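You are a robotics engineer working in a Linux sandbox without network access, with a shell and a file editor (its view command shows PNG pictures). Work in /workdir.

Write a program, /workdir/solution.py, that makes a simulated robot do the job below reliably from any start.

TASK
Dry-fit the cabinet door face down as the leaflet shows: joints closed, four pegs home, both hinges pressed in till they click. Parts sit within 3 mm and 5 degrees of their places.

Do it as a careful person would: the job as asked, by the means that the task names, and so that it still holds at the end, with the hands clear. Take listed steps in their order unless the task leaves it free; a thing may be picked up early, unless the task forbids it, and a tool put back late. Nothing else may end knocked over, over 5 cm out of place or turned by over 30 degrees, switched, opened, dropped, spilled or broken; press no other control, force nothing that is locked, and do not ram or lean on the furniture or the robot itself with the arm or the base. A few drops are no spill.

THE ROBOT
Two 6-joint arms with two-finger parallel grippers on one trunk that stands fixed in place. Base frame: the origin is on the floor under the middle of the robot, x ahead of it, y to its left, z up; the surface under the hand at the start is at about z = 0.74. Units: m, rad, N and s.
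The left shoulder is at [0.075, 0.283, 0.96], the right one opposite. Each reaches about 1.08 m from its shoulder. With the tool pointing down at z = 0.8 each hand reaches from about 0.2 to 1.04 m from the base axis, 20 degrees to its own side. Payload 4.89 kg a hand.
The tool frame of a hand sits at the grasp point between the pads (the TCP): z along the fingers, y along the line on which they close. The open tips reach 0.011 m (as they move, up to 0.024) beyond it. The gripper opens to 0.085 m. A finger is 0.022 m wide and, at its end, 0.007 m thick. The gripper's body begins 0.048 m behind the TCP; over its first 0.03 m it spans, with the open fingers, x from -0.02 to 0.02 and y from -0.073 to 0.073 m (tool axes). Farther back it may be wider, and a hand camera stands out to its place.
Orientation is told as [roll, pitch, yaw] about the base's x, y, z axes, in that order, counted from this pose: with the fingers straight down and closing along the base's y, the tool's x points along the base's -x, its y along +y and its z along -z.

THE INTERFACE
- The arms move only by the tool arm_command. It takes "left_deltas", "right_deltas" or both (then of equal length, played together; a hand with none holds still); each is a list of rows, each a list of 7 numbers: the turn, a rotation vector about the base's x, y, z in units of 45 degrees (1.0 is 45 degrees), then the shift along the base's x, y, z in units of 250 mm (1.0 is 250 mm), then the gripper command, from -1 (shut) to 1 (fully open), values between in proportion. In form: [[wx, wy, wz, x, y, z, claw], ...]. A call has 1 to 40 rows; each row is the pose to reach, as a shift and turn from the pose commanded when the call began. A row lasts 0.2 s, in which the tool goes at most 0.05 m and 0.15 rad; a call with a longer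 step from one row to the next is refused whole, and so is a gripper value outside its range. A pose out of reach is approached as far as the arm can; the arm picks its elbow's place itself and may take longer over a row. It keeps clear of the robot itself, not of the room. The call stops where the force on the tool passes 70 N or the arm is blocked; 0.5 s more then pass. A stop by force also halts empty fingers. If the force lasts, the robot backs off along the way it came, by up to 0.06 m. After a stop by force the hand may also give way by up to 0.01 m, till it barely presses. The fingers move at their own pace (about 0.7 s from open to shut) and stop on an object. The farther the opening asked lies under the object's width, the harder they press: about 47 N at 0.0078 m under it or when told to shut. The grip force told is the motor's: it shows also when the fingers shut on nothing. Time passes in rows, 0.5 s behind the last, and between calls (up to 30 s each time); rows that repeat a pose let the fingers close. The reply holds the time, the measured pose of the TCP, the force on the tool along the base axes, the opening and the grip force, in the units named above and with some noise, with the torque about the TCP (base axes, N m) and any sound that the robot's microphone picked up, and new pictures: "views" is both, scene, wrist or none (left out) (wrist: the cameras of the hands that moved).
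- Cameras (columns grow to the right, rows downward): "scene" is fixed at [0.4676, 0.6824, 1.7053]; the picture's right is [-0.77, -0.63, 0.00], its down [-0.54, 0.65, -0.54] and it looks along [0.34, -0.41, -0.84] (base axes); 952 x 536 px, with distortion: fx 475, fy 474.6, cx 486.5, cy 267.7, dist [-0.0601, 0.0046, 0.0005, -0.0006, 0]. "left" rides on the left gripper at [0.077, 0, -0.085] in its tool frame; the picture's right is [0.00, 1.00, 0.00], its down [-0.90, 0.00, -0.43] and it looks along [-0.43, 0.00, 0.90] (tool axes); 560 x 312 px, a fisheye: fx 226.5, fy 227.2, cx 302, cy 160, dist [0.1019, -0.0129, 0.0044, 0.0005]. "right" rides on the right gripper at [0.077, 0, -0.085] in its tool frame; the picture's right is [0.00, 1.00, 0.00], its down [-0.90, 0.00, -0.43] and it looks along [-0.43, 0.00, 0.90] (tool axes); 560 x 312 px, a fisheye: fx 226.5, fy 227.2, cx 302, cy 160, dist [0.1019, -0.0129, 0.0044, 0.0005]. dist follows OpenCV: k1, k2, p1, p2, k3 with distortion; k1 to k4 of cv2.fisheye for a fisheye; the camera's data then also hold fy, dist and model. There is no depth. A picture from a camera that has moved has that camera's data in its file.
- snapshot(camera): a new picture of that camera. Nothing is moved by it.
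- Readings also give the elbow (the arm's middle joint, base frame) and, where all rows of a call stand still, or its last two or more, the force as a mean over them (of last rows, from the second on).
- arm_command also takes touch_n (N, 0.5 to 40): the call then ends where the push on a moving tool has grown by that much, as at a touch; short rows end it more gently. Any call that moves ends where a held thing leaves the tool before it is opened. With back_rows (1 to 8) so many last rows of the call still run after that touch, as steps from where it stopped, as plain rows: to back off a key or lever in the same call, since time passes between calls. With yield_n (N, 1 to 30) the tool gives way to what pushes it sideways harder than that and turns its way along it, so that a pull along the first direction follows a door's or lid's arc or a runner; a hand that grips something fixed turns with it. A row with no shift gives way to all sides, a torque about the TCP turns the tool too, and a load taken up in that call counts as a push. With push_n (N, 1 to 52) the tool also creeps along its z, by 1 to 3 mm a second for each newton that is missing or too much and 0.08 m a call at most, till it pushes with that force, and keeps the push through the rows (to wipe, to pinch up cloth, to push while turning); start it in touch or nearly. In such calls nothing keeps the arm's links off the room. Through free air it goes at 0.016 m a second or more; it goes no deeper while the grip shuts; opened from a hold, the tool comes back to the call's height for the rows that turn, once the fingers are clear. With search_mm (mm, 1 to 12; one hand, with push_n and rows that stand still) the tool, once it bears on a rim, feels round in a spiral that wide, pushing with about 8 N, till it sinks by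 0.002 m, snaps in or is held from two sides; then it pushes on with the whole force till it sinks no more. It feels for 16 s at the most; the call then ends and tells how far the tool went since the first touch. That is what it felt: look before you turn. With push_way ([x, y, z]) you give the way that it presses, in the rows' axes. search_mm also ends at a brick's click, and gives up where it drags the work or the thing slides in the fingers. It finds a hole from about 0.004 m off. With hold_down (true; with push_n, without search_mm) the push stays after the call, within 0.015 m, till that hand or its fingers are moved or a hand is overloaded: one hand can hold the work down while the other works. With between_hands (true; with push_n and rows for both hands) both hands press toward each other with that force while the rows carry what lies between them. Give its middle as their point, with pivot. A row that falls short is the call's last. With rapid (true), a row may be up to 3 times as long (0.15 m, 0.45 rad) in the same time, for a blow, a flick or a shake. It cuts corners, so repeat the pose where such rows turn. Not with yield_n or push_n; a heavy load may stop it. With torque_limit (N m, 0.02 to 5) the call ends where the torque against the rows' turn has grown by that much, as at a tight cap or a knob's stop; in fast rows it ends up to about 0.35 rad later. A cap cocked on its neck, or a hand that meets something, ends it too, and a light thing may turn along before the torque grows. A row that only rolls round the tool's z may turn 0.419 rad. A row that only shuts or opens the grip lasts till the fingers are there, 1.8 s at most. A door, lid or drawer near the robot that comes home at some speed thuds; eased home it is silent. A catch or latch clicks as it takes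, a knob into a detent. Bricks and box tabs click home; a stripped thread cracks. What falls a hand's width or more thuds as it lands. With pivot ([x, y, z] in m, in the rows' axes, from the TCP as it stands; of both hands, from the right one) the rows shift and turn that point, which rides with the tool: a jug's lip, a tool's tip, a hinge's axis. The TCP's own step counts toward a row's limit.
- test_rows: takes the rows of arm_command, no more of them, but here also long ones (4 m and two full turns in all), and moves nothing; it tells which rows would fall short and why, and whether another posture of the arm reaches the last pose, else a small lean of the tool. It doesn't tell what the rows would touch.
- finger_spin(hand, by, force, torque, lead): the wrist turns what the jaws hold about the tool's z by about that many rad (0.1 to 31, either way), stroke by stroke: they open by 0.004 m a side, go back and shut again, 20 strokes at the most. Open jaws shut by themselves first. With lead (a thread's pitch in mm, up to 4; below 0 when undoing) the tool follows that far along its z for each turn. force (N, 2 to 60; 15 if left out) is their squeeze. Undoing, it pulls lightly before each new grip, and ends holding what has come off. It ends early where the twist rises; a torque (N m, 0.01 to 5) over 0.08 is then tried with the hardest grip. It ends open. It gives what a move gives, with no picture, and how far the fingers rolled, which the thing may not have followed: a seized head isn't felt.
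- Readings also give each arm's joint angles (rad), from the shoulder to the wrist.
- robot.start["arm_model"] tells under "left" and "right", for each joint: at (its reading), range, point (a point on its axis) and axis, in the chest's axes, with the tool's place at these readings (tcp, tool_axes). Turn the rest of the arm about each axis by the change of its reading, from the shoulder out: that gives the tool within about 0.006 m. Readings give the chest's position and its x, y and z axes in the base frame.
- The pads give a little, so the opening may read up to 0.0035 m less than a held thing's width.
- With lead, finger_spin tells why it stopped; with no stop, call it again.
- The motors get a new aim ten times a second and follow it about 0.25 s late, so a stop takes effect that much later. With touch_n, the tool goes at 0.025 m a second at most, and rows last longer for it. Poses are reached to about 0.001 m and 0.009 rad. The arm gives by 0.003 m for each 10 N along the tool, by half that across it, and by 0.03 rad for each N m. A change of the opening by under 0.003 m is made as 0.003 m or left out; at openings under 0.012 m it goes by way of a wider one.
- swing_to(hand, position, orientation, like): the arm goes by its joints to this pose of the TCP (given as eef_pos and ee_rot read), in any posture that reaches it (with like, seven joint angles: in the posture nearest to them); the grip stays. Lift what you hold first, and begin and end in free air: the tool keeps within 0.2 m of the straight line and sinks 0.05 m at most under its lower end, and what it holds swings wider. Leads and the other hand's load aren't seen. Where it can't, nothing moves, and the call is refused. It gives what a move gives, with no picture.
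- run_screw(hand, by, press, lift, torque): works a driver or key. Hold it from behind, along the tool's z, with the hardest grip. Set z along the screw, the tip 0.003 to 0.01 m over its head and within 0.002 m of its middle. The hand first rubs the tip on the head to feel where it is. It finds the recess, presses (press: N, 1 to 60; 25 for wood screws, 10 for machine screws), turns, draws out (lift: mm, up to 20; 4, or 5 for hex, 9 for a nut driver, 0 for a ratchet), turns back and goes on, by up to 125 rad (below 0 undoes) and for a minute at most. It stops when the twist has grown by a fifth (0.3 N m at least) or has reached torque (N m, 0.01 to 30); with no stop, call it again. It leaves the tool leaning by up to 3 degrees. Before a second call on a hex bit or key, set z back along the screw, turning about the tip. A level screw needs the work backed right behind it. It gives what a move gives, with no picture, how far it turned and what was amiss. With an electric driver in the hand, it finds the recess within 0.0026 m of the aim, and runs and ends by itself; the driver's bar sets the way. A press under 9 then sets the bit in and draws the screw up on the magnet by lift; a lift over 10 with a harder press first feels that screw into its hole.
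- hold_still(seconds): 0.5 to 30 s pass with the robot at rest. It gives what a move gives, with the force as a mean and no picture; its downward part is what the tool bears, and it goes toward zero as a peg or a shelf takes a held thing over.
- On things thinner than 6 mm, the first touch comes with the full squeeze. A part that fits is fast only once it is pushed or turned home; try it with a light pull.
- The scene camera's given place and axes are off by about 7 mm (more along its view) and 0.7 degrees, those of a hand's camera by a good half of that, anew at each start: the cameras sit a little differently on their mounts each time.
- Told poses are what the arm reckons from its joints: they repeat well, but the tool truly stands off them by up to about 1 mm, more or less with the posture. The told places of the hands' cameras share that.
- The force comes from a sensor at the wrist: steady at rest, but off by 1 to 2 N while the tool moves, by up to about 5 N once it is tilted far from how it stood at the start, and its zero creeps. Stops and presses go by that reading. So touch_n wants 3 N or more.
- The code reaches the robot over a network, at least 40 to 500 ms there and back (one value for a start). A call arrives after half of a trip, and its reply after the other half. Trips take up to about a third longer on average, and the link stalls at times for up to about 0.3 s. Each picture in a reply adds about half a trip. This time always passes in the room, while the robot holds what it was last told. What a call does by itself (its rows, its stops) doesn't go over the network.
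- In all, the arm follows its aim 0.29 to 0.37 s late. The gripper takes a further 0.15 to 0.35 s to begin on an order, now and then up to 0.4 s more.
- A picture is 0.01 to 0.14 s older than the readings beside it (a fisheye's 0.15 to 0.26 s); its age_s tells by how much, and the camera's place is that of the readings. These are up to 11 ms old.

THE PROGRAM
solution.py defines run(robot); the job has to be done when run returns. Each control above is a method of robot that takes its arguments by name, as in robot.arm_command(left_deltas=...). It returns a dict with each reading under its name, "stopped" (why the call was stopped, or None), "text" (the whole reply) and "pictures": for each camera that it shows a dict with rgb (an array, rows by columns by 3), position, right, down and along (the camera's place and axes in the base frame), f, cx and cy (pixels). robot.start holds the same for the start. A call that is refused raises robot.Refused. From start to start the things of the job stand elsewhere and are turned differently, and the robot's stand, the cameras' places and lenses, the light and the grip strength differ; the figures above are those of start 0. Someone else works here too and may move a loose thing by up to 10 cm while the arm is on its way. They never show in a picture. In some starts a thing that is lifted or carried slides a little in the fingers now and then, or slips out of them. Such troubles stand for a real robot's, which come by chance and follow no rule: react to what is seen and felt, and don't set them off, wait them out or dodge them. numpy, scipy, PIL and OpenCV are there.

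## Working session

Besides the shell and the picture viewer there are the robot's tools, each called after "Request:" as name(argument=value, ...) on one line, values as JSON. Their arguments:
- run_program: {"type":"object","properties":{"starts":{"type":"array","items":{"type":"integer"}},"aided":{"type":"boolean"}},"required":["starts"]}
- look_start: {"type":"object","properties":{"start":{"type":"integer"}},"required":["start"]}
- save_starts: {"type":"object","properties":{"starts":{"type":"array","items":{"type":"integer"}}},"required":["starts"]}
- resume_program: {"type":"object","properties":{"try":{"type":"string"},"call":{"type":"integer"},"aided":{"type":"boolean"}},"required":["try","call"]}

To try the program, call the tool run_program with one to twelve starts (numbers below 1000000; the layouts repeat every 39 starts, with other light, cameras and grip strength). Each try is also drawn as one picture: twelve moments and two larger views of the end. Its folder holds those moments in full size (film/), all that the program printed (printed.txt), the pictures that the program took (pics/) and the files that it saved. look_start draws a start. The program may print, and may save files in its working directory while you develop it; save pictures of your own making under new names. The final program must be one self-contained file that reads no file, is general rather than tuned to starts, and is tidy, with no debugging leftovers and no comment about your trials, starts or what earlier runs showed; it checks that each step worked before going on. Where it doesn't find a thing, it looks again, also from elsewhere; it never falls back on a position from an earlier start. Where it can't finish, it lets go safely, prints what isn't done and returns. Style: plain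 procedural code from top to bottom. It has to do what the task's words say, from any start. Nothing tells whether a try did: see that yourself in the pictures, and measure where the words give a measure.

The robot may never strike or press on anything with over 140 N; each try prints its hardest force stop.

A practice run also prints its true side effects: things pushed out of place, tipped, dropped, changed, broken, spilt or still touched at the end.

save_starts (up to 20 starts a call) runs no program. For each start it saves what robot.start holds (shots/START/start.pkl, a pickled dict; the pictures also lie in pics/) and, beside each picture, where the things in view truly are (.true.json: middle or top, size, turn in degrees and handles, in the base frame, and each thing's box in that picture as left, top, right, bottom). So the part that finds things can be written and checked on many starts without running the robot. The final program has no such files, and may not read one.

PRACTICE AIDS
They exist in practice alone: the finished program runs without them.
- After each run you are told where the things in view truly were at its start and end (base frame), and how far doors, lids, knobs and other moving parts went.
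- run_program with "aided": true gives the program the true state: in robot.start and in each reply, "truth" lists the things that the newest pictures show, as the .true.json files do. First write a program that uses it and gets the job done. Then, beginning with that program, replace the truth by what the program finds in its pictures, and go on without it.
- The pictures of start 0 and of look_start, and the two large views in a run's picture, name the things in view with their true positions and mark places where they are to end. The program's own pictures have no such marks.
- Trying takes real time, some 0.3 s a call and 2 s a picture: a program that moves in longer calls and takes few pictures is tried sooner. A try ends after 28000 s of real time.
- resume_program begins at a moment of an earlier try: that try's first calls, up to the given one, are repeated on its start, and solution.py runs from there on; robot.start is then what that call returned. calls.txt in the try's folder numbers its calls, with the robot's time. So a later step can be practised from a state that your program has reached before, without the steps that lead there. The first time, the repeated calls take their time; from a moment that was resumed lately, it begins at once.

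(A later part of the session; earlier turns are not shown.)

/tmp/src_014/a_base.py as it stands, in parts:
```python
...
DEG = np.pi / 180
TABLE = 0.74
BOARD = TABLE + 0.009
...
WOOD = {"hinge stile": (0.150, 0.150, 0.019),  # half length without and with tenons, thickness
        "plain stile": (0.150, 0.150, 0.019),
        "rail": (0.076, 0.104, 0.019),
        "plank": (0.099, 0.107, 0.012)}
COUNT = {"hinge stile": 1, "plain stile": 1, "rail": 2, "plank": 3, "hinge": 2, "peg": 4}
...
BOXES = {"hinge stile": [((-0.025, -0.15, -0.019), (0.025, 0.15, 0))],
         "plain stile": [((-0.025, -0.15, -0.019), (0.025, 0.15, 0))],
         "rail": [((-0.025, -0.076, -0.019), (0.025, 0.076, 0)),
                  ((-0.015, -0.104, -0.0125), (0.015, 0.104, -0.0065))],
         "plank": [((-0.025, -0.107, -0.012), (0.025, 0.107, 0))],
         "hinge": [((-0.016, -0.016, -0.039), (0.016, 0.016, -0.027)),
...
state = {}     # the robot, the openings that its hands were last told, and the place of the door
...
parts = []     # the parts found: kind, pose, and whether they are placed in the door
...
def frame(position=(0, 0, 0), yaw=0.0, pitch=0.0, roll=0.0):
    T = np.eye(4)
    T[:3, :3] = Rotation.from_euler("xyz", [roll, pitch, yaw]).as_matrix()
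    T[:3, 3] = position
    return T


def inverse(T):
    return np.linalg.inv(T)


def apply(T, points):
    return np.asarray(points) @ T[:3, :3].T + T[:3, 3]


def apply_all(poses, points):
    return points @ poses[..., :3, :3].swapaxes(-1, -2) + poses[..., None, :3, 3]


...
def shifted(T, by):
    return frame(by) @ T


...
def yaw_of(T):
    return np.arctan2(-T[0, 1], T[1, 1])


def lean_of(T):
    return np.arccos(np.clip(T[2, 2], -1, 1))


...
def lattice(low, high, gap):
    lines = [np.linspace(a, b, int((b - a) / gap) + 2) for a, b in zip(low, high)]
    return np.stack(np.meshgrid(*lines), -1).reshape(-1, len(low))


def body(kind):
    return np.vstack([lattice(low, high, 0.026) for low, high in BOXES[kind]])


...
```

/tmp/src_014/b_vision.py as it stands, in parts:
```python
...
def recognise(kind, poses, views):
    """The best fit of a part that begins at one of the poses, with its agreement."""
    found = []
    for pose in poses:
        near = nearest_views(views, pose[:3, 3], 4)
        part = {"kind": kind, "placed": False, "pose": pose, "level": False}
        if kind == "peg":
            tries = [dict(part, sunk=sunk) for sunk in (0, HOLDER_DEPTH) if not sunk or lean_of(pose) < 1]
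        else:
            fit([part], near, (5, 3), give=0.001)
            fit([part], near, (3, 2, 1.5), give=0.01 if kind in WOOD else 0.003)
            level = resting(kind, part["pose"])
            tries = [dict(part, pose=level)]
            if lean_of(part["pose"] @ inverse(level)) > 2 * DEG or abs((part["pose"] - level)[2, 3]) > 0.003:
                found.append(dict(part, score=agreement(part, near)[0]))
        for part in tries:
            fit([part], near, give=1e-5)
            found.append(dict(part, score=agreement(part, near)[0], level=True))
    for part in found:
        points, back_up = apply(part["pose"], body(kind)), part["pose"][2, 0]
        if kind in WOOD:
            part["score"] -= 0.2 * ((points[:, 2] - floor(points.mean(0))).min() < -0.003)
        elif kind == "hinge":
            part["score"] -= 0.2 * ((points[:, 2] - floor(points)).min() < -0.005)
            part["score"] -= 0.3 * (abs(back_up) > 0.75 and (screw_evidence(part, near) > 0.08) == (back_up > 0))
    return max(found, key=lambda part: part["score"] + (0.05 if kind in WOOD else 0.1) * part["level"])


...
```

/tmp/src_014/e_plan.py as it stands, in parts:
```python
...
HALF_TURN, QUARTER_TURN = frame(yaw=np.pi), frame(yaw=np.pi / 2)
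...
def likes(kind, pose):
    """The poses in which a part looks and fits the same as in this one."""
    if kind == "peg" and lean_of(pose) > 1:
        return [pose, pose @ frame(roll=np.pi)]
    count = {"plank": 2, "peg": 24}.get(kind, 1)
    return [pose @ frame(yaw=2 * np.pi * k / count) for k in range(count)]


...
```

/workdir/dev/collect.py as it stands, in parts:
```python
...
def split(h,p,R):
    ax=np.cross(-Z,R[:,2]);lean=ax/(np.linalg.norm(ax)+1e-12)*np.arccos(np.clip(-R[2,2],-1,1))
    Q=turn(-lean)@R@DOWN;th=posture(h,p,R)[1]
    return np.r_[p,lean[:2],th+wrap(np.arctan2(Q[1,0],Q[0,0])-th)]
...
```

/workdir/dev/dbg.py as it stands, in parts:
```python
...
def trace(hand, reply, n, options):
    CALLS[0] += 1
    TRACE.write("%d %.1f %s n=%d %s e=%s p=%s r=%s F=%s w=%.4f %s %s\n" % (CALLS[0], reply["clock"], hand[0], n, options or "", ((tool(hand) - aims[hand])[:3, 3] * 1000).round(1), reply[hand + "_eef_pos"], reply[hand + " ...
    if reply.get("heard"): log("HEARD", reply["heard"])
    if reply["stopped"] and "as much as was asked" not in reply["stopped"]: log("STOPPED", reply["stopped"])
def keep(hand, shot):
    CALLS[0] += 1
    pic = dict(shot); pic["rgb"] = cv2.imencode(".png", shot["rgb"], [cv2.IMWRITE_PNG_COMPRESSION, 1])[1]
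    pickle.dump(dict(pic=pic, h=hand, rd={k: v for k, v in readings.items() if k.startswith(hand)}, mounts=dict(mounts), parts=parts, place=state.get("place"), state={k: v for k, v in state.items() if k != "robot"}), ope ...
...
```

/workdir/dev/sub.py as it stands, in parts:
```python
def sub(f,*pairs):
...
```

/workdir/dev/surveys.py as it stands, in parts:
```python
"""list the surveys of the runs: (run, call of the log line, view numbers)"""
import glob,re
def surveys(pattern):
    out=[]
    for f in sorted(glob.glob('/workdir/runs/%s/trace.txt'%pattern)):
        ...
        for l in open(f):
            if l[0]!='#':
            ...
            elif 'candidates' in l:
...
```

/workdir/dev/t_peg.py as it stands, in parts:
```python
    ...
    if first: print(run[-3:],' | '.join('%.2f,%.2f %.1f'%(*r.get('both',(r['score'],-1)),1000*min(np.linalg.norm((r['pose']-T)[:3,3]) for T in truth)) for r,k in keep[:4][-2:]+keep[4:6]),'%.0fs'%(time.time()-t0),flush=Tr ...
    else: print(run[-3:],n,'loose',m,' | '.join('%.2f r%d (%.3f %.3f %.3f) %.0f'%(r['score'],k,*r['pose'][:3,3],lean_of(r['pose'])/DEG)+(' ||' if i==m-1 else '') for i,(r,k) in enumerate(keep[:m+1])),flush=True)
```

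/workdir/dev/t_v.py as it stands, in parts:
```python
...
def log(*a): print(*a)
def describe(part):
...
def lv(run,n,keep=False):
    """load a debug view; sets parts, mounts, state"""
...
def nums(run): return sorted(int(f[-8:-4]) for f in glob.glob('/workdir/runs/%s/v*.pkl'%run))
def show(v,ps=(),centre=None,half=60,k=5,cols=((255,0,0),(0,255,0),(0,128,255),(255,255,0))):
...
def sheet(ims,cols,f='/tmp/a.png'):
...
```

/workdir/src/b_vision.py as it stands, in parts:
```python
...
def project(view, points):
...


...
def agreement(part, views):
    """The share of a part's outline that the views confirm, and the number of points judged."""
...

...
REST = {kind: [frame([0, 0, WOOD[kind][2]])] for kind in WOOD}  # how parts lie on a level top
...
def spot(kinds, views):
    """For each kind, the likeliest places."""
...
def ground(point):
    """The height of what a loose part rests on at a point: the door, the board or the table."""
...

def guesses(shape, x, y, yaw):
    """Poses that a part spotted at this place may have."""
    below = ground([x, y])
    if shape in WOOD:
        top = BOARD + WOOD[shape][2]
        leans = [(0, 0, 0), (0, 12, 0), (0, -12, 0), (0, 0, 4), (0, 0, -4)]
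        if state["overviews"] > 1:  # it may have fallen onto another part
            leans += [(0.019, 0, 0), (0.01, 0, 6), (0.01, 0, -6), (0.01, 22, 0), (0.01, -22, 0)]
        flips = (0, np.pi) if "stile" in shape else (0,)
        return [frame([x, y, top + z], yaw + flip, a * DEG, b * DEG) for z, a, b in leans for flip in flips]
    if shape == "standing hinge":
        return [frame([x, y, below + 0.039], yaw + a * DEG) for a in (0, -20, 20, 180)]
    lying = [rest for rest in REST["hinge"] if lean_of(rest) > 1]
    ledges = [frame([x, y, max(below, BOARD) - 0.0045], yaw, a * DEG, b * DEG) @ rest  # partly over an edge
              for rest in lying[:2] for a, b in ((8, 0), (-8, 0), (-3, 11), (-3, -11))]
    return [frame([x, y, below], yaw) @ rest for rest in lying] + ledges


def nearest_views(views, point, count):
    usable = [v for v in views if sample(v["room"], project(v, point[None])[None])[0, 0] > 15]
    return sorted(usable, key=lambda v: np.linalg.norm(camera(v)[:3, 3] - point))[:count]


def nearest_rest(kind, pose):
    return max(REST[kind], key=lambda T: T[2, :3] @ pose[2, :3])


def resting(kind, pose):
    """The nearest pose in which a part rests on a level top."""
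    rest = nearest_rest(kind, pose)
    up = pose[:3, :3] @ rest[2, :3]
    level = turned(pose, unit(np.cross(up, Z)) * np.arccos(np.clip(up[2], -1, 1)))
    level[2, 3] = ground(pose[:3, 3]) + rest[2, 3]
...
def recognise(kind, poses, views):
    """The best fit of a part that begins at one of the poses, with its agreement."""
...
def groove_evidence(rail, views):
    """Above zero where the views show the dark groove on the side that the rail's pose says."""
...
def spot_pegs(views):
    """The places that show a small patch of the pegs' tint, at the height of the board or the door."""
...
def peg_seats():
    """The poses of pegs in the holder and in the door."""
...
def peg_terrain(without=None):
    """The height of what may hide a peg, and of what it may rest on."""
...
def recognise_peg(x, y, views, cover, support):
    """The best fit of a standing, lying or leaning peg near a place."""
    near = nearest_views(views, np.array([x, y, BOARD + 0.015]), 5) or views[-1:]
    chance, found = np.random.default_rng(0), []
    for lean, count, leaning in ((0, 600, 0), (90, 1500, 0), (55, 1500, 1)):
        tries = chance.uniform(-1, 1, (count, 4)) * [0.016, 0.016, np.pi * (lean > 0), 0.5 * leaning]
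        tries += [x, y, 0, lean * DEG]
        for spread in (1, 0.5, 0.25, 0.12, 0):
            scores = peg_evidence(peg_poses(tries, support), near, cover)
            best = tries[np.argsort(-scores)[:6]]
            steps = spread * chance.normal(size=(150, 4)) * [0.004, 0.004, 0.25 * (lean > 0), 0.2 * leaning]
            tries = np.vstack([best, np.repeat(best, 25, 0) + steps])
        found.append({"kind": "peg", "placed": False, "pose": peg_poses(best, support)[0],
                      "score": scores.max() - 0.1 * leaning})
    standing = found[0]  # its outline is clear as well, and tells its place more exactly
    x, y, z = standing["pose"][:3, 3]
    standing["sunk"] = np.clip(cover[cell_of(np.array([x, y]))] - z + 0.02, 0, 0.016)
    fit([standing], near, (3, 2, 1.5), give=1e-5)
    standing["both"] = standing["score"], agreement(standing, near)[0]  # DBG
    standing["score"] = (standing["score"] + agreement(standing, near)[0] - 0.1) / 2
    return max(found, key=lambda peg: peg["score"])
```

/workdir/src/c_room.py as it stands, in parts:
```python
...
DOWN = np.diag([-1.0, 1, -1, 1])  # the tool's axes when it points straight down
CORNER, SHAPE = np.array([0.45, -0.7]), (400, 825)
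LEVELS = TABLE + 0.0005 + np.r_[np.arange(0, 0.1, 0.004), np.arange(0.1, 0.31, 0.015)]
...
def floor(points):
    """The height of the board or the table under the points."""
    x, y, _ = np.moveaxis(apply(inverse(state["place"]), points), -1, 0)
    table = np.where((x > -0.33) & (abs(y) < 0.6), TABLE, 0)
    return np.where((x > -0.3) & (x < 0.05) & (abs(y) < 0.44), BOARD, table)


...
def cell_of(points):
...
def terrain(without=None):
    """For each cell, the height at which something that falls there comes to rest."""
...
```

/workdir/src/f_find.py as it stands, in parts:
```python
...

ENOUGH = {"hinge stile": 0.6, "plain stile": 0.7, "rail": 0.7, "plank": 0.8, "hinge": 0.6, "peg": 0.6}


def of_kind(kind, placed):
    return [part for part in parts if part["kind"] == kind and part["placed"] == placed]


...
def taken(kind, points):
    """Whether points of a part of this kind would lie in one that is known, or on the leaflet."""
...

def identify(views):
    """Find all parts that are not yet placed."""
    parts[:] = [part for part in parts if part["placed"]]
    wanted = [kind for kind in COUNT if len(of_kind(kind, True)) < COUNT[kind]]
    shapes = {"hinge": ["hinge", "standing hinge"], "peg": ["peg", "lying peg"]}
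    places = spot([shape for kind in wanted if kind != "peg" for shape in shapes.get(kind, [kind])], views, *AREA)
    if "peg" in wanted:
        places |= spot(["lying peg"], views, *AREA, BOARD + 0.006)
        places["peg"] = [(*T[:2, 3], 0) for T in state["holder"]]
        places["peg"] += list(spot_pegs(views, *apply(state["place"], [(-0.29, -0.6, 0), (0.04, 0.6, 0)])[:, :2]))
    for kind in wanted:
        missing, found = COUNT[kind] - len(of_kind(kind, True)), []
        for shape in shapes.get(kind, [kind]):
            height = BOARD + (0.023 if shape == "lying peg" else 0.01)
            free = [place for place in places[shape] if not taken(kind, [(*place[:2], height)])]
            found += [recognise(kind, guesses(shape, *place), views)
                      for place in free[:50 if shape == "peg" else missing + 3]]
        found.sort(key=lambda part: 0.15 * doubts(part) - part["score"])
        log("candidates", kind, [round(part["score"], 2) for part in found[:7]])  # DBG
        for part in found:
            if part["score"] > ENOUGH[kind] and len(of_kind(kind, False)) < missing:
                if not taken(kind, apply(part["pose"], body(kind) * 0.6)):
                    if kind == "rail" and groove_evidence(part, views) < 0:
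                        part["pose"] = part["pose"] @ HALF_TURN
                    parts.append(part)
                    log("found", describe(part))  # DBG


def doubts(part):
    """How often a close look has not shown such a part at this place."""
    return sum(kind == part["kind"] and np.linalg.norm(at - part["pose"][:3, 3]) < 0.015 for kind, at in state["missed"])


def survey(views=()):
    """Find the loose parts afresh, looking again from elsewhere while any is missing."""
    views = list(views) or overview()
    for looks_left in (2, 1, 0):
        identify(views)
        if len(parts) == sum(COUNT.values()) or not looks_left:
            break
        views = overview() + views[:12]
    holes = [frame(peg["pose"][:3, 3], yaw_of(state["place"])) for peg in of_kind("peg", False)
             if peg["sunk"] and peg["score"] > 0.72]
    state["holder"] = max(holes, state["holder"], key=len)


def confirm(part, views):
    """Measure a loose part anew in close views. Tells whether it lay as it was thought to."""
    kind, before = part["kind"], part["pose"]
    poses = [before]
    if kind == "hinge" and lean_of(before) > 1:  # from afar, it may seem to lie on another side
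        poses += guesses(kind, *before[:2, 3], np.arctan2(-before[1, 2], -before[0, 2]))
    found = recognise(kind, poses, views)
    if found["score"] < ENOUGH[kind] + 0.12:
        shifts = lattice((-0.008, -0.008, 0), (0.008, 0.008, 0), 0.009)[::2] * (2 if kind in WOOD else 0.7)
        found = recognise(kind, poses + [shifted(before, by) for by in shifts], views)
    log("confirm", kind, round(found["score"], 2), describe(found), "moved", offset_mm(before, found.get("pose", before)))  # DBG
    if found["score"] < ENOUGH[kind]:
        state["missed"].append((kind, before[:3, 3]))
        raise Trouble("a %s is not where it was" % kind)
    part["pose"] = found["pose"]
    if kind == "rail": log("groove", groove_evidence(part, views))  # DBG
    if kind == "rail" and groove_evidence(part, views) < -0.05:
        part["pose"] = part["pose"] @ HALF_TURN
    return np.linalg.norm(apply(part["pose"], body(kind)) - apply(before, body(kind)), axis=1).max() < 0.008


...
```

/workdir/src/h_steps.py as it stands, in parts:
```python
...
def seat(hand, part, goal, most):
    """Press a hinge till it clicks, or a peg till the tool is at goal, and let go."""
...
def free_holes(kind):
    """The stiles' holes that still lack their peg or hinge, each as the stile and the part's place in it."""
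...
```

```bash
cd /workdir; export OMP_NUM_THREADS=1 OPENBLAS_NUM_THREADS=1
sed -i "s/'%.2f r%d (%.3f %.3f %.3f) %.0f'%(r\['score'\],k,\*r\['pose'\]\[:3,3\],lean_of(r\['pose'\])\/DEG)/'%.2f%s (%.3f %.3f %.3f) %.0f'%(r['score'],'s'*bool(r.get('sunk')),*r['pose'][:3,3],lean_of(r['pose'])\/DEG)/" dev/t_peg.py
(python3 dev/t_peg.py 101:583 101:633 101:677 101:721 101:765 101:809 102:550 102:611 103:776 103:820 103:865 103:931 104:488 104:555 105:583 39:425 39:479 42:525 42:561 43:555  > /tmp/o0 2>&1 & python3 dev/t_peg.py 106:479 106:548 107:335 108:554 109:607 109:707 109:834 111:437 111:482 111:508 111:553 111:628 85:553 93:479 44:533 47:471 49:380 50:378 > /tmp/o1 2>&1; wait); cat /tmp/o0 /tmp/o1 | sed 's/ 0\./ ./g; s/(0\./(./g'
```

```text
t39 425 loose 2 .79s (.900 -0.100 .768) 0 | .73s (.901 -0.140 .768) 0 || | .44 (.597 -0.204 .760) 0
t39 479 loose 2 .83s (.900 -0.100 .768) 0 | .82s (.900 -0.140 .768) 0 || | .52 (.598 .546 .760) 0
t42 525 loose 3 .80s (.901 -0.150 .768) 0 | .72s (.901 -0.190 .768) 0 | .61 (.919 -0.048 .753) 90 || | .47 (.887 .005 .788) 0
t42 561 loose 3 .72s (.900 -0.150 .768) 0 | .71s (.900 -0.190 .768) 0 | .50 (.923 -0.050 .753) 90 || | .47 (.597 .530 .760) 0
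t43 555 loose 4 .81s (.901 -0.051 .768) 0 | .76s (.900 -0.011 .768) 0 | .73s (.901 -0.091 .768) 0 | .64s (.901 .029 .768) 0 || | .43 (.596 .583 .760) 0
101 583 loose 1 .83 (.692 -0.141 .753) 90 || | .50 (.596 .524 .760) 0
101 633 loose 1 .56 (.694 -0.051 .753) 90 || | .42 (.596 .485 .760) 0
101 677 loose 1 .71 (.695 -0.050 .753) 90 || | .50 (.597 .521 .760) 0
101 721 loose 1 .67 (.695 -0.051 .753) 90 || | .50 (.596 .524 .760) 0
101 765 loose 1 .65 (.695 -0.051 .753) 90 || | .44 (.887 .005 .788) 0
101 809 loose 1 .69 (.695 -0.051 .753) 90 || | .51 (.597 .502 .760) 0
102 550 loose 0 .52 (.710 .303 .788) 0
102 611 loose 0 .41 (.886 .101 .785) 54
103 776 loose 1 .58 (.741 -0.077 .769) 0 || | .45 (.597 .449 .760) 0
103 820 loose 1 .57 (.742 -0.078 .769) 0 || | .55 (1.134 .265 .756) 52
103 865 loose 1 .51 (.742 -0.078 .769) 0 || | .44 (.887 .204 .788) 0
103 931 loose 1 .57 (.741 -0.079 .769) 0 || | .53 (.597 .472 .760) 0
104 488 loose 3 .82 (.864 .271 .753) 90 | .78s (.899 -0.199 .769) 0 | .78s (.899 -0.239 .769) 0 || | .49 (.886 -0.045 .788) 0
104 555 loose 3 .88s (.899 -0.199 .769) 0 | .82 (.867 .295 .753) 90 | .81s (.899 -0.239 .769) 0 || | .36 (.948 -0.046 .767) 90
105 583 loose 0 .41 (.596 -0.276 .760) 0
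t44 533 loose 3 .77s (.900 -0.100 .768) 0 | .70s (.901 -0.060 .768) 0 | .67s (.900 -0.140 .768) 0 || | .52 (.597 .570 .760) 0
t47 471 loose 3 .75s (.900 -0.191 .768) 0 | .73s (.900 -0.151 .768) 0 | .73s (.900 -0.071 .768) 0 || | .48 (.597 .468 .760) 0
t49 380 loose 3 .78s (.900 -0.201 .768) 0 | .75s (.901 -0.241 .768) 0 | .48 (.900 -0.121 .769) 0 || | .43 (.597 .444 .760) 0
t50 378 loose 4 .72s (.900 -0.150 .768) 0 | .66s (.900 -0.110 .768) 0 | .65s (.900 -0.070 .768) 0 | .64s (.899 -0.190 .768) 0 || | .42 (.596 .495 .760) 0
t85 553 loose 0 .37 (.596 .483 .760) 0
t93 479 loose 2 .81 (.792 -0.105 .753) 90 | .63s (.901 -0.140 .769) 0 || | .42 (.596 .546 .760) 0
106 479 loose 3 .73s (.900 -0.150 .769) 0 | .68s (.900 -0.190 .769) 0 | .63s (.900 -0.110 .769) 0 || | .42 (.887 .005 .788) 0
106 548 loose 3 .76s (.886 .254 .772) 0 | .75s (.899 -0.150 .769) 0 | .74s (.900 -0.190 .769) 0 || | .28 (.923 .549 .769) 0
107 335 loose 4 .79s (.901 -0.101 .769) 0 | .74s (.901 -0.141 .769) 0 | .74s (.901 -0.061 .769) 0 | .60 (.897 .012 .769) 0 || | .44 (.597 .425 .760) 0
108 554 loose 0 .47 (.596 .581 .760) 0
109 607 loose 4 .88 (.847 .013 .772) 90 | .68s (.900 -0.151 .769) 0 | .68s (.900 -0.191 .769) 0 | .56s (.901 -0.070 .769) 0 || | .36 (.597 .525 .760) 0
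109 707 loose 4 .90 (.847 .013 .772) 90 | .72s (.900 -0.191 .769) 0 | .70s (.900 -0.070 .769) 0 | .66s (.900 -0.151 .769) 0 || | .39 (.597 .499 .760) 0
109 834 loose 3 .89 (.847 .013 .772) 90 | .64s (.900 -0.191 .769) 0 | .54 (.620 .012 .769) 0 || | .38 (.597 .517 .760) 0
111 437 loose 3 .87 (.890 .253 .772) 90 | .80s (.900 -0.191 .769) 0 | .79s (.900 -0.151 .769) 0 || | .47 (.597 .500 .760) 0
111 482 loose 3 .80 (.891 .253 .772) 90 | .76s (.899 -0.191 .769) 0 | .66 (.634 -0.031 .753) 90 || | .54 (.596 .544 .760) 0
111 508 loose 3 .83 (.891 .253 .772) 90 | .77s (.900 -0.191 .769) 0 | .75 (.637 -0.032 .753) 90 || | .50 (.596 .493 .760) 0
111 553 loose 3 .87 (.891 .253 .772) 90 | .74 (.635 -0.031 .753) 90 | .71 (.631 .025 .753) 90 || | .44 (.953 .275 .758) 36
111 628 loose 2 .67 (.617 .030 .753) 90 | .63 (.636 -0.031 .753) 90 || | .56 (.596 .496 .760) 0
```

```bash
cd /workdir; cat > /tmp/e1.py <<'E'
exec(open('/workdir/dev/sub.py').read())
sub('b_vision.py',
('''    standing["both"] = standing["score"], agreement(standing, near)[0]  # DBG
    standing["score"] = (standing["score"] + agreement(standing, near)[0] - 0.1) / 2
    return max(found, key=lambda peg: peg["score"])
''','''    standing["score"] = (standing["score"] + agreement(standing, near)[0] - 0.1) / 2
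    if abs(x - apply(state["place"], [BOARD_FRONT, 0, 0])[0]) < 0.009:  # that edge has the same tint
        standing["score"] -= 0.15
    return max(found, key=lambda peg: peg["score"]) if state["holder"] else standing
'''),
(('def guesses(','def nearest_views'),'''def guesses(shape, x, y, yaw):
    """Poses that a part spotted at this place may have."""
    below = ground([x, y])
    if shape in WOOD:
        top = BOARD + WOOD[shape][2]
        leans = [(0, 0, 0), (0, 12, 0), (0, -12, 0), (0, 0, 4), (0, 0, -4)]
        if state["overviews"] > 1:  # it may have fallen onto another part
            leans += [(0.019, 0, 0), (0.01, 0, 6), (0.01, 0, -6), (0.01, 22, 0), (0.01, -22, 0)]
        flips = (0, np.pi) if "stile" in shape else (0,)
        return [frame([x, y, top + z], yaw + flip, a * DEG, b * DEG) for z, a, b in leans for flip in flips]
    if shape == "standing hinge":
        return [frame([x, y, below + 0.039], yaw + a * DEG) for a in (0, -20, 20, 180)]
    lying = [rest for rest in REST["hinge"] if lean_of(rest) > 1]
    ledges = [frame([x, y, max(below, BOARD) - 0.0045], yaw, a * DEG, b * DEG) @ rest  # partly over an edge
              for rest in lying[:2] for a, b in ((8, 0), (-8, 0), (-3, 11), (-3, -11))]
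    return [frame([x, y, below], yaw) @ rest for rest in lying] + ledges


def leaning_guesses(x, y, yaw, support):
    """Poses in which a hinge spotted at this place would lie lowest, where it leans on something."""
    tilts = np.array([frame(pitch=a * DEG, roll=b * DEG) for a in range(-42, 43, 7) for b in range(-32, 33, 8)])
    points, found = np.vstack([lattice(*box, 0.009) for box in BOXES["hinge"]]), []
    for rest in REST["hinge"]:
        for dx, dy in ((0, 0), (0.008, 0), (-0.008, 0), (0, 0.008), (0, -0.008)):
            poses = frame([x + dx, y + dy, 0], yaw) @ tilts @ frame(-rest[:3, 3]) @ rest
            touching = apply_all(poses, points)
            poses[:, 2, 3] = (support[cell_of(touching)] - touching[..., 2]).max(1)
            found.append(poses[apply_all(poses, np.array([[0, 0, -0.01]]))[:, 0, 2].argmin()])
    return [pose for pose in found if lean_of(pose @ inverse(resting("hinge", pose))) > 10 * DEG]


'''))
sub('c_room.py',('''    table = np.where((x > -0.33) & (abs(y) < 0.6), TABLE, 0)
    return np.where((x > -0.3) &''','''    table = np.where((x > BOARD_FRONT - 0.03) & (abs(y) < 0.6), TABLE, 0)
    return np.where((x > BOARD_FRONT) &'''),
('CORNER, SHAPE =','BOARD_FRONT = -0.3  # from the door\'s place\nCORNER, SHAPE ='))
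sub('f_find.py',
('"hinge": 0.6, "peg": 0.6}','"hinge": 0.6, "peg": 0.45}'),
(('def identify(','def doubts('),'''def peg_candidates(views):
    cover, support = peg_terrain()
    places = [seat[:3, 3] for seat in peg_seats()]
    places += [place for place in spot_pegs(views) if TABLE / 2 < support[cell_of(place)] < BOARD + 0.022][:25]
    return [recognise_peg(x, y, views, cover, support) for x, y, _ in places]


def candidates(kind, places, views):
    """Fits of a wooden part or a hinge at the likeliest of the places that are not taken."""
    found, missing = [], COUNT[kind] - len(of_kind(kind, True))
    places = [(shape, place) for shape in SHAPES.get(kind, [kind])
              for place in [p for p in places[shape] if not taken(kind, [(*p[:2], BOARD + 0.01)])][:missing + 3]]
    for shape, place in places:
        found.append(recognise(kind, guesses(shape, *place), views))
    if kind == "hinge" and state["overviews"] > 1:  # it may have fallen into a bore or against an edge
        found += [recognise(kind, [stile["pose"] @ place @ frame(0.003 * Z, a * DEG) for a in (0, -25, 25)], views)
                  for stile, place in free_holes(kind)]
        if sum(part["score"] > 0.85 for part in found) < missing:
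            support = terrain()
            found += [recognise(kind, poses, views)
                      for poses in (leaning_guesses(*place, support) for _, place in places) if poses]
    return found


def identify(views):
    """Find all parts that are not yet placed."""
    parts[:] = [part for part in parts if part["placed"]]
    wanted = [kind for kind in COUNT if len(of_kind(kind, True)) < COUNT[kind]]
    places = spot([shape for kind in wanted for shape in SHAPES.get(kind, [kind])], views)
    for kind in wanted:
        found = peg_candidates(views) if kind == "peg" else candidates(kind, places, views)
        found.sort(key=lambda part: 0.15 * doubts(part) - part["score"] - 0.1 * (part.get("sunk", 0) > 0))
        log("candidates", kind, [round(part["score"], 2) for part in found[:7]])  # DBG
        for part in found:
            if part["score"] > ENOUGH[kind] and sum(other["kind"] == kind for other in parts) < COUNT[kind]:
                if not taken(kind, apply(part["pose"], body(kind) * 0.6)):
                    if kind == "rail" and groove_evidence(part, views) < 0:
                        part["pose"] = part["pose"] @ HALF_TURN
                    parts.append(part)
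                    log("found", round(part["score"], 2), describe(part))  # DBG


'''),
('\n\ndef of_kind(','SHAPES = {"hinge": ["hinge", "standing hinge"], "peg": []}\n\n\ndef of_kind('),
(('''    holes = [frame(peg["pose"]''','def confirm('),'''    pegs = of_kind("peg", False)
    if not state["holder"] and len(pegs) == COUNT["peg"]:
        state["holder"] = [frame(peg["pose"][:3, 3], yaw_of(state["place"])) for peg in pegs]


'''),
(('    poses = [before]\n','    log("confirm"'),'''    if kind == "peg":
        found = recognise_peg(*before[:2, 3], views, *peg_terrain(part))
        found["pose"] = min(likes(kind, found["pose"]), key=lambda T: abs(T - before).sum())
    else:
        poses = [before]
        if kind == "hinge" and lean_of(before) > 1:  # from afar, it may seem to lie on another side
            poses += guesses(kind, *before[:2, 3], np.arctan2(-before[1, 2], -before[0, 2]))
        found = recognise(kind, poses, views)
        if found["score"] < ENOUGH[kind] + 0.12:
            shifts = lattice((-0.008, -0.008, 0), (0.008, 0.008, 0), 0.009)[::2] * (2 if kind in WOOD else 0.7)
            found = recognise(kind, poses + [shifted(before, by) for by in shifts], views)
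'''))
E
python3 /tmp/e1.py
cat > dev/t_conf.py <<'E'
"""replay the confirm calls of one kind"""
exec(open('/workdir/dev/t_v.py').read())
import re,time
kind=sys.argv[1];log=lambda *a:R.append(a)
for f in sorted(glob.glob('/workdir/runs/%s/trace.txt'%sys.argv[2])):
    run=f.split('/')[-2];ns=nums(run);last=0;out=[]
    for l in open(f):
        m=re.match(r'## \[(\d+) .*?\] (take|confirm) (\w+) (\S+)',l)
        if not m or m[3]!=kind: continue
        n=int(m[1])
        if n>1200: break
        if m[2]=='take': last=n;continue
        vs=[lv(run,k) for k in ns if last<k<=n][-3:]
        at=np.array([float(x) for x in re.search(r'%s \[(.*?)\]'%kind,l)[1].split()])
        p=min(of_kind(kind,False),key=lambda p:np.linalg.norm(p['pose'][:3,3]-at));R=[];b=p['pose']
        try: ok=confirm(p,vs)
        except Trouble: ok='X'
        T=p['pose']
        out.append('%d:%s>%.2f%s%s'%(n,m[4],R[0][2],'L'*(lean_of(b)>0.1),'' if ok is True or ok is np.True_ else ' %s'%ok)+(' d%.1f'%(1000*np.linalg.norm(T[:3,3]-at)) if np.linalg.norm(T[:3,3]-at)>0.0006 else ''))
    print(run[-3:],' | '.join(out),flush=True)
E
export OMP_NUM_THREADS=1 OPENBLAS_NUM_THREADS=1
(python3 dev/t_conf.py peg '014*' > /tmp/o0 2>&1 & python3 dev/t_conf.py peg '012*' > /tmp/o1 2>&1; python3 dev/t_conf.py peg '011_start4[237]' >> /tmp/o1 2>&1; wait); cat /tmp/o0 /tmp/o1
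```

```text
Traceback (most recent call last):
  File "/workdir/dev/t_conf.py", line 19, in <module>
    out.append('%d:%s>%.2f%s%s'%(n,m[4],R[0][2],'L'*(lean_of(b)>0.1),'' if ok is True or ok is np.True_ else ' %s'%ok)+(' d%.1f'%(1000*np.linalg.norm(T[:3,3]-at)) if np.linalg.norm(T[:3,3]-at)>0.0006 else ''))
                                                ~~~^^~~~~~~~~~~~~~~~
TypeError: can't multiply sequence by non-int of type 'numpy.bool'
Traceback (most recent call last):
  File "/workdir/dev/t_conf.py", line 19, in <module>
    out.append('%d:%s>%.2f%s%s'%(n,m[4],R[0][2],'L'*(lean_of(b)>0.1),'' if ok is True or ok is np.True_ else ' %s'%ok)+(' d%.1f'%(1000*np.linalg.norm(T[:3,3]-at)) if np.linalg.norm(T[:3,3]-at)>0.0006 else ''))
                                                ~~~^^~~~~~~~~~~~~~~~
TypeError: can't multiply sequence by non-int of type 'numpy.bool'
Traceback (most recent call last):
  File "/workdir/dev/t_conf.py", line 19, in <module>
    out.append('%d:%s>%.2f%s%s'%(n,m[4],R[0][2],'L'*(lean_of(b)>0.1),'' if ok is True or ok is np.True_ else ' %s'%ok)+(' d%.1f'%(1000*np.linalg.norm(T[:3,3]-at)) if np.linalg.norm(T[:3,3]-at)>0.0006 else ''))
                                                ~~~^^~~~~~~~~~~~~~~~
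TypeError: can't multiply sequence by non-int of type 'numpy.bool'
```

```bash
cd /workdir; sed -i "s/'L'\*(lean_of(b)>0.1)/'L'*int(lean_of(b)>0.1)/" dev/t_conf.py
export OMP_NUM_THREADS=1 OPENBLAS_NUM_THREADS=1
(python3 dev/t_conf.py peg '014*' > /tmp/o0 2>&1 & python3 dev/t_conf.py peg '012*' > /tmp/o1 2>&1; python3 dev/t_conf.py peg '011_start4[237]' >> /tmp/o1 2>&1; wait); cat /tmp/o0 /tmp/o1
```

```text
100 414:0.87>0.79 | 441:0.87>0.82 | 461:0.86>0.75 | 492:0.91>0.80 | 522:0.91>0.84
101 458:0.91>0.81 | 489:0.9>0.83 | 520:0.97>0.83 | 550:0.95>0.86 | 600:0.84>0.88L d1.5 | 649:0.56>0.62L | 693:0.34>0.15 X | 738:0.33>0.23 X d3.7 | 781:0.4>0.18 X d0.7 | 825:0.67>0.68L d1.4
102 374:0.84>0.76 | 404:0.97>0.86 | 433:0.98>0.85 | 463:0.9>0.82
103 635:0.79>0.75 | 661:0.82>0.73 | 681:0.72>0.67 | 711:0.74>0.72 | 741:0.85>0.82 | 792:0.54>0.37 X d4.5 | 838:0.6>0.32 X d5.2 | 947:0.46>0.17 X d1.0 | 992:0.39>0.24 X d4.9 | 1096:0.62>0.29 X d6.0
104 410:0.83>0.76 | 436:0.83>0.77 | 456:0.83>0.71 | 523:0.77>0.85L d0.7 | 568:0.78>0.86L d1.5 | 605:0.82>0.87L | 620:0.75>0.88L d1.0 | 635:0.8>0.82L d0.9 | 650:0.73>0.86L | 665:0.72>0.85L d0.9 | 680:0.79>0.86L d1.1 | 695:0.73>0.89L d1.2 | 710:0.73>0.88L d0.6 | 725:0.85>0.87L d0.6 | 740:0.81>0.87L d1.3 | 755:0.79>0.90L d0.8 | 770:0.73>0.85L d1.9 | 785:0.83>0.87L | 800:0.78>0.90L d0.8 | 815:0.76>0.88L d1.0 | 830:0.76>0.87L d0.7 | 845:0.77>0.86L d1.3 | 860:0.81>0.88L d1.3 | 876:0.73>0.89L d1.5 | 891:0.73>0.85L | 906:0.74>0.89L d1.7 | 922:0.81>0.87L | 937:0.82>0.89L d0.9 | 952:0.77>0.88L d0.8 | 967:0.79>0.85L d1.2 | 982:0.79>0.89L d0.7 | 997:0.75>0.88L d1.4 | 1012:0.83>0.88L d0.9 | 1027:0.74>0.86L d0.8 | 1042:0.75>0.90L d0.9 | 1057:0.77>0.86L d1.5 | 1072:0.8>0.85L d0.9 | 1087:0.8>0.88L d1.6 | 1102:0.8>0.86L d1.1 | 1117:0.69>0.88L d1.2 | 1132:0.78>0.88L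 | 1147:0.76>0.84L | 1162:0.75>0.87L d1.2 | 1177:0.73>0.88L d1.4 | 1192:0.73>0.86L d0.7
105 426:0.86>0.78 | 454:0.82>0.79 | 494:0.89>0.78 | 523:0.89>0.82
106 420:0.88>0.79 | 447:0.76>0.71 | 491:0.81>0.73 | 511:0.64>0.55 | 560:0.92>0.83 | 580:0.77>0.67 | 840:0.29>0.28 X d1.9 | 923:0.96>0.86 | 1005:0.45>0.15 X | 1143:0.42>0.61 False d26.9
107 303:0.82>0.78 | 392:0.63>0.51 False d8.5 | 423:0.92>0.84 | 455:0.96>0.86 | 486:0.95>0.84
108 408:0.82>0.76 | 438:0.93>0.79 | 467:0.9>0.81 | 497:0.87>0.81
109 574:0.75>0.72 d0.7 | 675:0.75>0.73 | 775:0.75>0.72 | 801:0.82>0.73 | 903:0.74>0.64 | 934:0.88>0.81 | 963:0.78>0.89L d2.3 | 1077:0.4>0.24 X d5.2 | 1173:0.48>0.24 X
110 
111 358:0.76>0.69 | 385:0.86>0.78 | 405:0.71>0.55 | 449:0.93>0.81 | 520:0.92>0.84 | 569:0.7>0.90L d1.6 | 596:0.66>0.51L d9.0 | 645:0.7>0.67L d2.7
t85 407:0.92>0.82 | 436:0.84>0.78 | 465:0.89>0.81 | 495:0.98>0.86
t92 306:0.8>0.75 | 336:0.82>0.79 | 366:0.95>0.85 | 395:0.96>0.85
t93 388:0.93>0.82 | 415:0.96>0.86 | 446:0.93>0.84 | 495:0.9>0.81 | 527:0.83>0.90L d1.2
t98 385:0.83>0.74 | 413:0.86>0.80 | 445:0.92>0.82 | 475:0.91>0.83
Traceback (most recent call last):
  File "/workdir/dev/t_conf.py", line 16, in <module>
    try: ok=confirm(p,vs)
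            ~~~~~~~^^^^^^
  File "/workdir/src/f_find.py", line 169, in confirm
    state["missed"].append((kind, before[:3, 3]))
    ~~~~~^^^^^^^^^^
KeyError: 'missed'
```

```bash
cd /workdir; grep -E "^## \[(792|838|1096) " runs/014_start103/trace.txt | grep confirm; grep -E "^## \[(596|645) " runs/014_start111/trace.txt | grep confirm; cat > /tmp/t1.py <<'E'
exec(open('/workdir/dev/t_v.py').read())
ims=[]
def draw(v,T,c):
    im=show(v,[],c,half=40,k=4);q=project(v,apply(T,[(0,0,-.02),(0,0,.02)]));cc=project(v,np.array(c)[None])[0]
    x0=int(np.clip(cc[0]-40,0,560-80));y0=int(np.clip(cc[1]-40,0,312-80))
    for u in q: cv2.circle(im,(int((u[0]-x0+.5)*4),int((u[1]-y0+.5)*4)),3,(0,255,0),-1)
    return im
for run,n in (('014_start111',596),('014_start107',392),('014_start111',405)):
    vs=[lv(run,k) for k in nums(run) if k<=n][-3:] if 0 else [lv(run,k) for k in [k for k in nums(run) if k<=n][-3:]]
    p=min(of_kind('peg',False),key=lambda p:np.linalg.norm(p['pose'][:3,3]-vs[-1]['tool'][:3,3]))
    b=p['pose'];confirm(p,vs)
    ims+=[draw(v,p['pose'],b[:3,3]) for v in vs]
sheet(ims,3)
E
python3 /tmp/t1.py
```

```text
## [792 1518s] confirm peg 0.54 peg [ 0.8907 -0.1014  0.769 ] yaw 15.2 lean 0.0 moved [ 1.7 -4.1  0. ] 0.17deg
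## [838 1613s] confirm peg 0.6 peg [0.9199 0.4131 0.769 ] yaw 30.0 lean 0.0 moved [ 5.1  0.7 -0. ] 0.08deg
## [1096 2141s] confirm peg 0.62 peg [0.9196 0.4133 0.769 ] yaw 30.0 lean 0.0 moved [ 6.   0.7 -0. ] -0.03deg
## [596 1194s] confirm peg 0.66 peg [0.6284 0.0266 0.753 ] yaw -19.3 lean 90.0 moved [-1.5  2.6 -0. ] 5.33deg
## [645 1293s] confirm peg 0.7 peg [0.6174 0.0281 0.753 ] yaw -19.8 lean 90.0 moved [ 3.  -1.2 -0. ] -1.86deg
confirm peg 0.51 peg [0.6366 0.0229 0.753 ] yaw -27.8 lean 90.0 moved [ 6.7 -1.1 -0. ] -3.16deg
confirm peg 0.51 peg [0.8964 0.012  0.769 ] yaw -30.5 lean 0.0 moved [13.  -4.9 -0. ] -0.61deg
confirm peg 0.55 peg [0.6191 0.0784 0.769 ] yaw -60.2 lean 0.0 moved [-0.3 -0.1  0. ] -0.20deg
```

View /tmp/a.png

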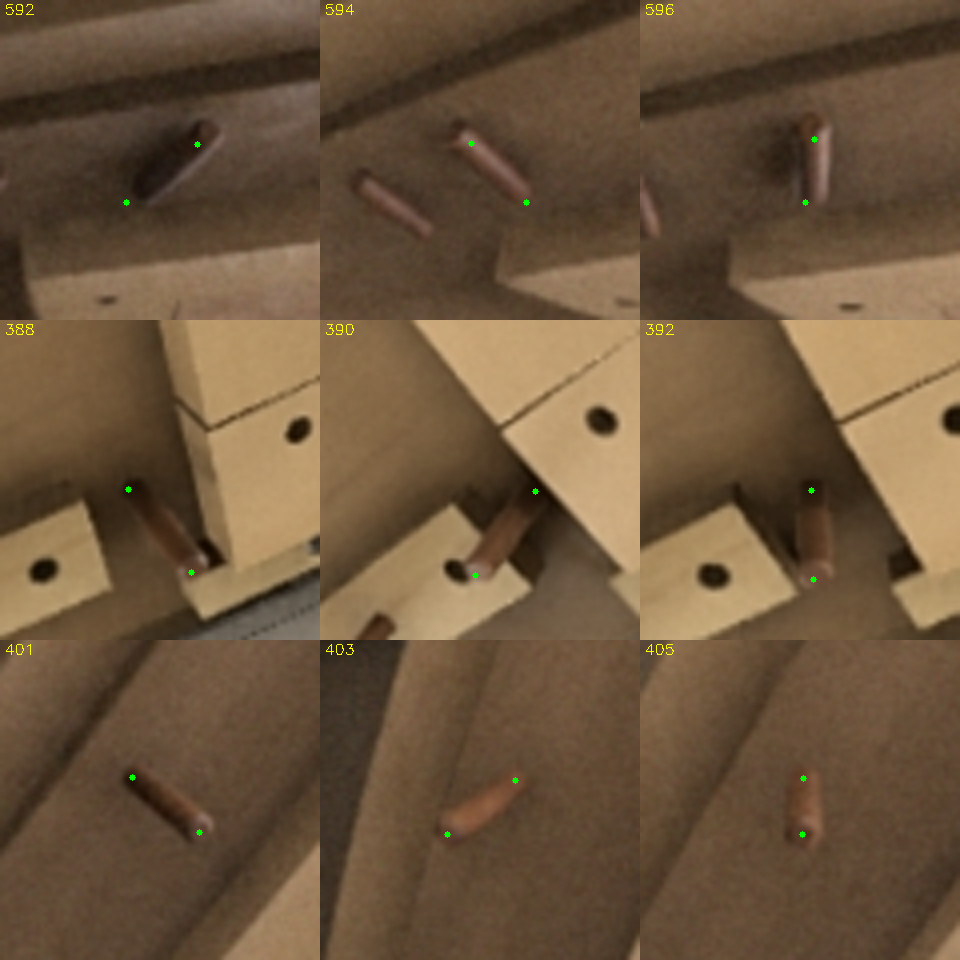

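```bash
cd /workdir; sed -i 's/"hinge": 0.6, "peg": 0.45}/"hinge": 0.6, "peg": 0.42}/' src/f_find.py; for r in runs/01[124]*; do grep -E "INJECT hinge|a hinge is not|no hinge|the hinge (does|is not in)|beside the hinge|hole for the hinge|hold the hinge|move the hinge" $r/trace.txt | cut -c4-60 | head -4 | tr '\n' ';' | sed "s|^|${r:14} |"; grep -B3 "slipped" $r/trace.txt >/dev/null; echo; done | grep -v '^$'
cat > dev/t_hinge.py <<'E'
exec(open('/workdir/dev/t_v.py').read())
import time
sys.path.insert(0,'/workdir/dev')
from surveys import surveys
ims=[]
for run,n,ns in surveys('01[1234]*'):
    if '%s:%d'%(run[-3:].lstrip('t'),n) not in sys.argv[1:]: continue
    t0=time.time();vs=[lv(run,k) for k in ns];state.setdefault('missed',[]);state['overviews']=3
    parts[:]=[p for p in parts if p['placed'] or p['kind']!='hinge']
    found=sorted(candidates('hinge',spot(SHAPES['hinge'],vs),vs),key=lambda p:-p['score']);keep=[]
    for p in found:
        if not taken('hinge',apply(p['pose'],body('hinge')*0.6)) and len(keep)<4: keep.append(p);parts.append(p)
    m=2-len(of_kind('hinge',True))
    print(run[-3:],n,'loose',m,' | '.join('%.2f (%.3f %.3f %.3f) %.0f%s'%(p['score'],*p['pose'][:3,3],lean_of(p['pose'])/DEG,'' if p['level'] else 'T') for p in keep[:m+1]),'%.0fs'%(time.time()-t0),flush=True)
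    p=keep[m-1];near=nearest_views(vs,p['pose'][:3,3],3)
    ims+=[show(v,[p],p['pose'][:3,3],half=32,k=4) for v in near]
sheet(ims,6)
E
```

```text
43 [179 350s] TROUBLE a finger met something beside the hing;[218 437s] TROUBLE the left hand does not hold the hinge;
46 [772 1530s] TROUBLE there is no way to move the hinge;[799 1575s] TROUBLE there is no way to move the hinge;[827 1629s] TROUBLE there is no way to move the hinge;[855 1683s] TROUBLE there is no way to move the hinge;
49 [524 987s] TROUBLE the left hand does not hold the hinge;
100 [143 351s] INJECT hinge 7 9;[570 1282s] INJECT hinge 8 11;[634 1424s] INJECT hinge 18 21;[749 1675s] TROUBLE a hinge is not where it was;
102 [91 208s] INJECT hinge 13 16;[522 1089s] INJECT hinge 0 3;[584 1204s] TROUBLE there is no way to move the hinge;[665 1380s] INJECT hinge 20 23;
104 [134 291s] INJECT hinge 1 4;
105 [555 1163s] INJECT hinge 9 11;
107 [531 1080s] INJECT hinge 8 11;
108 [526 1054s] INJECT hinge 1 3;[647 1302s] INJECT hinge 5 8;
```

```bash
cd /workdir; export OMP_NUM_THREADS=1 OPENBLAS_NUM_THREADS=1; python3 dev/t_hinge.py 100:777 100:803 100:829 102:550 102:611 108:554 108:675 46:799 101:973 101:1007 109:1556 85:653
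```

```text
t46 799 loose 1 0.86 (0.975 0.426 0.759) 99 | 0.44 (0.533 0.837 0.757) 96T 11s
t85 653 loose 1 0.95 (0.654 0.386 0.761) 104 | 0.49 (0.926 0.049 0.768) 99 12s
100 777 loose 1 0.48 (0.956 0.025 0.804) 29T | 0.47 (0.902 -0.176 0.788) 0 21s
100 803 loose 1 0.86 (0.957 0.057 0.778) 120T | 0.53 (0.925 0.023 0.820) 60T 23s
100 829 loose 1 0.73 (0.956 0.055 0.778) 120T | 0.44 (0.928 0.040 0.761) 104 21s
101 973 loose 1 0.82 (0.903 0.027 0.796) 1T | 0.61 (0.796 0.244 0.780) 104 21s
101 1007 loose 1 0.85 (0.904 0.027 0.795) 1T | 0.76 (0.800 0.236 0.784) 100T 23s
102 550 loose 2 0.96 (0.885 0.119 0.807) 0 | 0.84 (0.954 0.610 0.759) 99 | 0.50 (0.903 0.111 0.787) 99 27s
102 611 loose 1 0.91 (0.945 0.607 0.758) 110T | 0.58 (0.927 0.097 0.768) 99 12s
108 554 loose 2 0.95 (0.915 0.561 0.761) 104 | 0.89 (0.932 0.660 0.758) 114T | 0.59 (0.946 0.568 0.769) 99 14s
108 675 loose 1 0.87 (0.641 0.537 0.788) 0 | 0.44 (0.901 -0.077 0.788) 0 12s
109 1556 loose 2 0.97 (0.886 0.639 0.752) 104 | 0.35 (0.533 0.837 0.754) 96T | 0.33 (0.884 0.624 0.779) 0 25s
```

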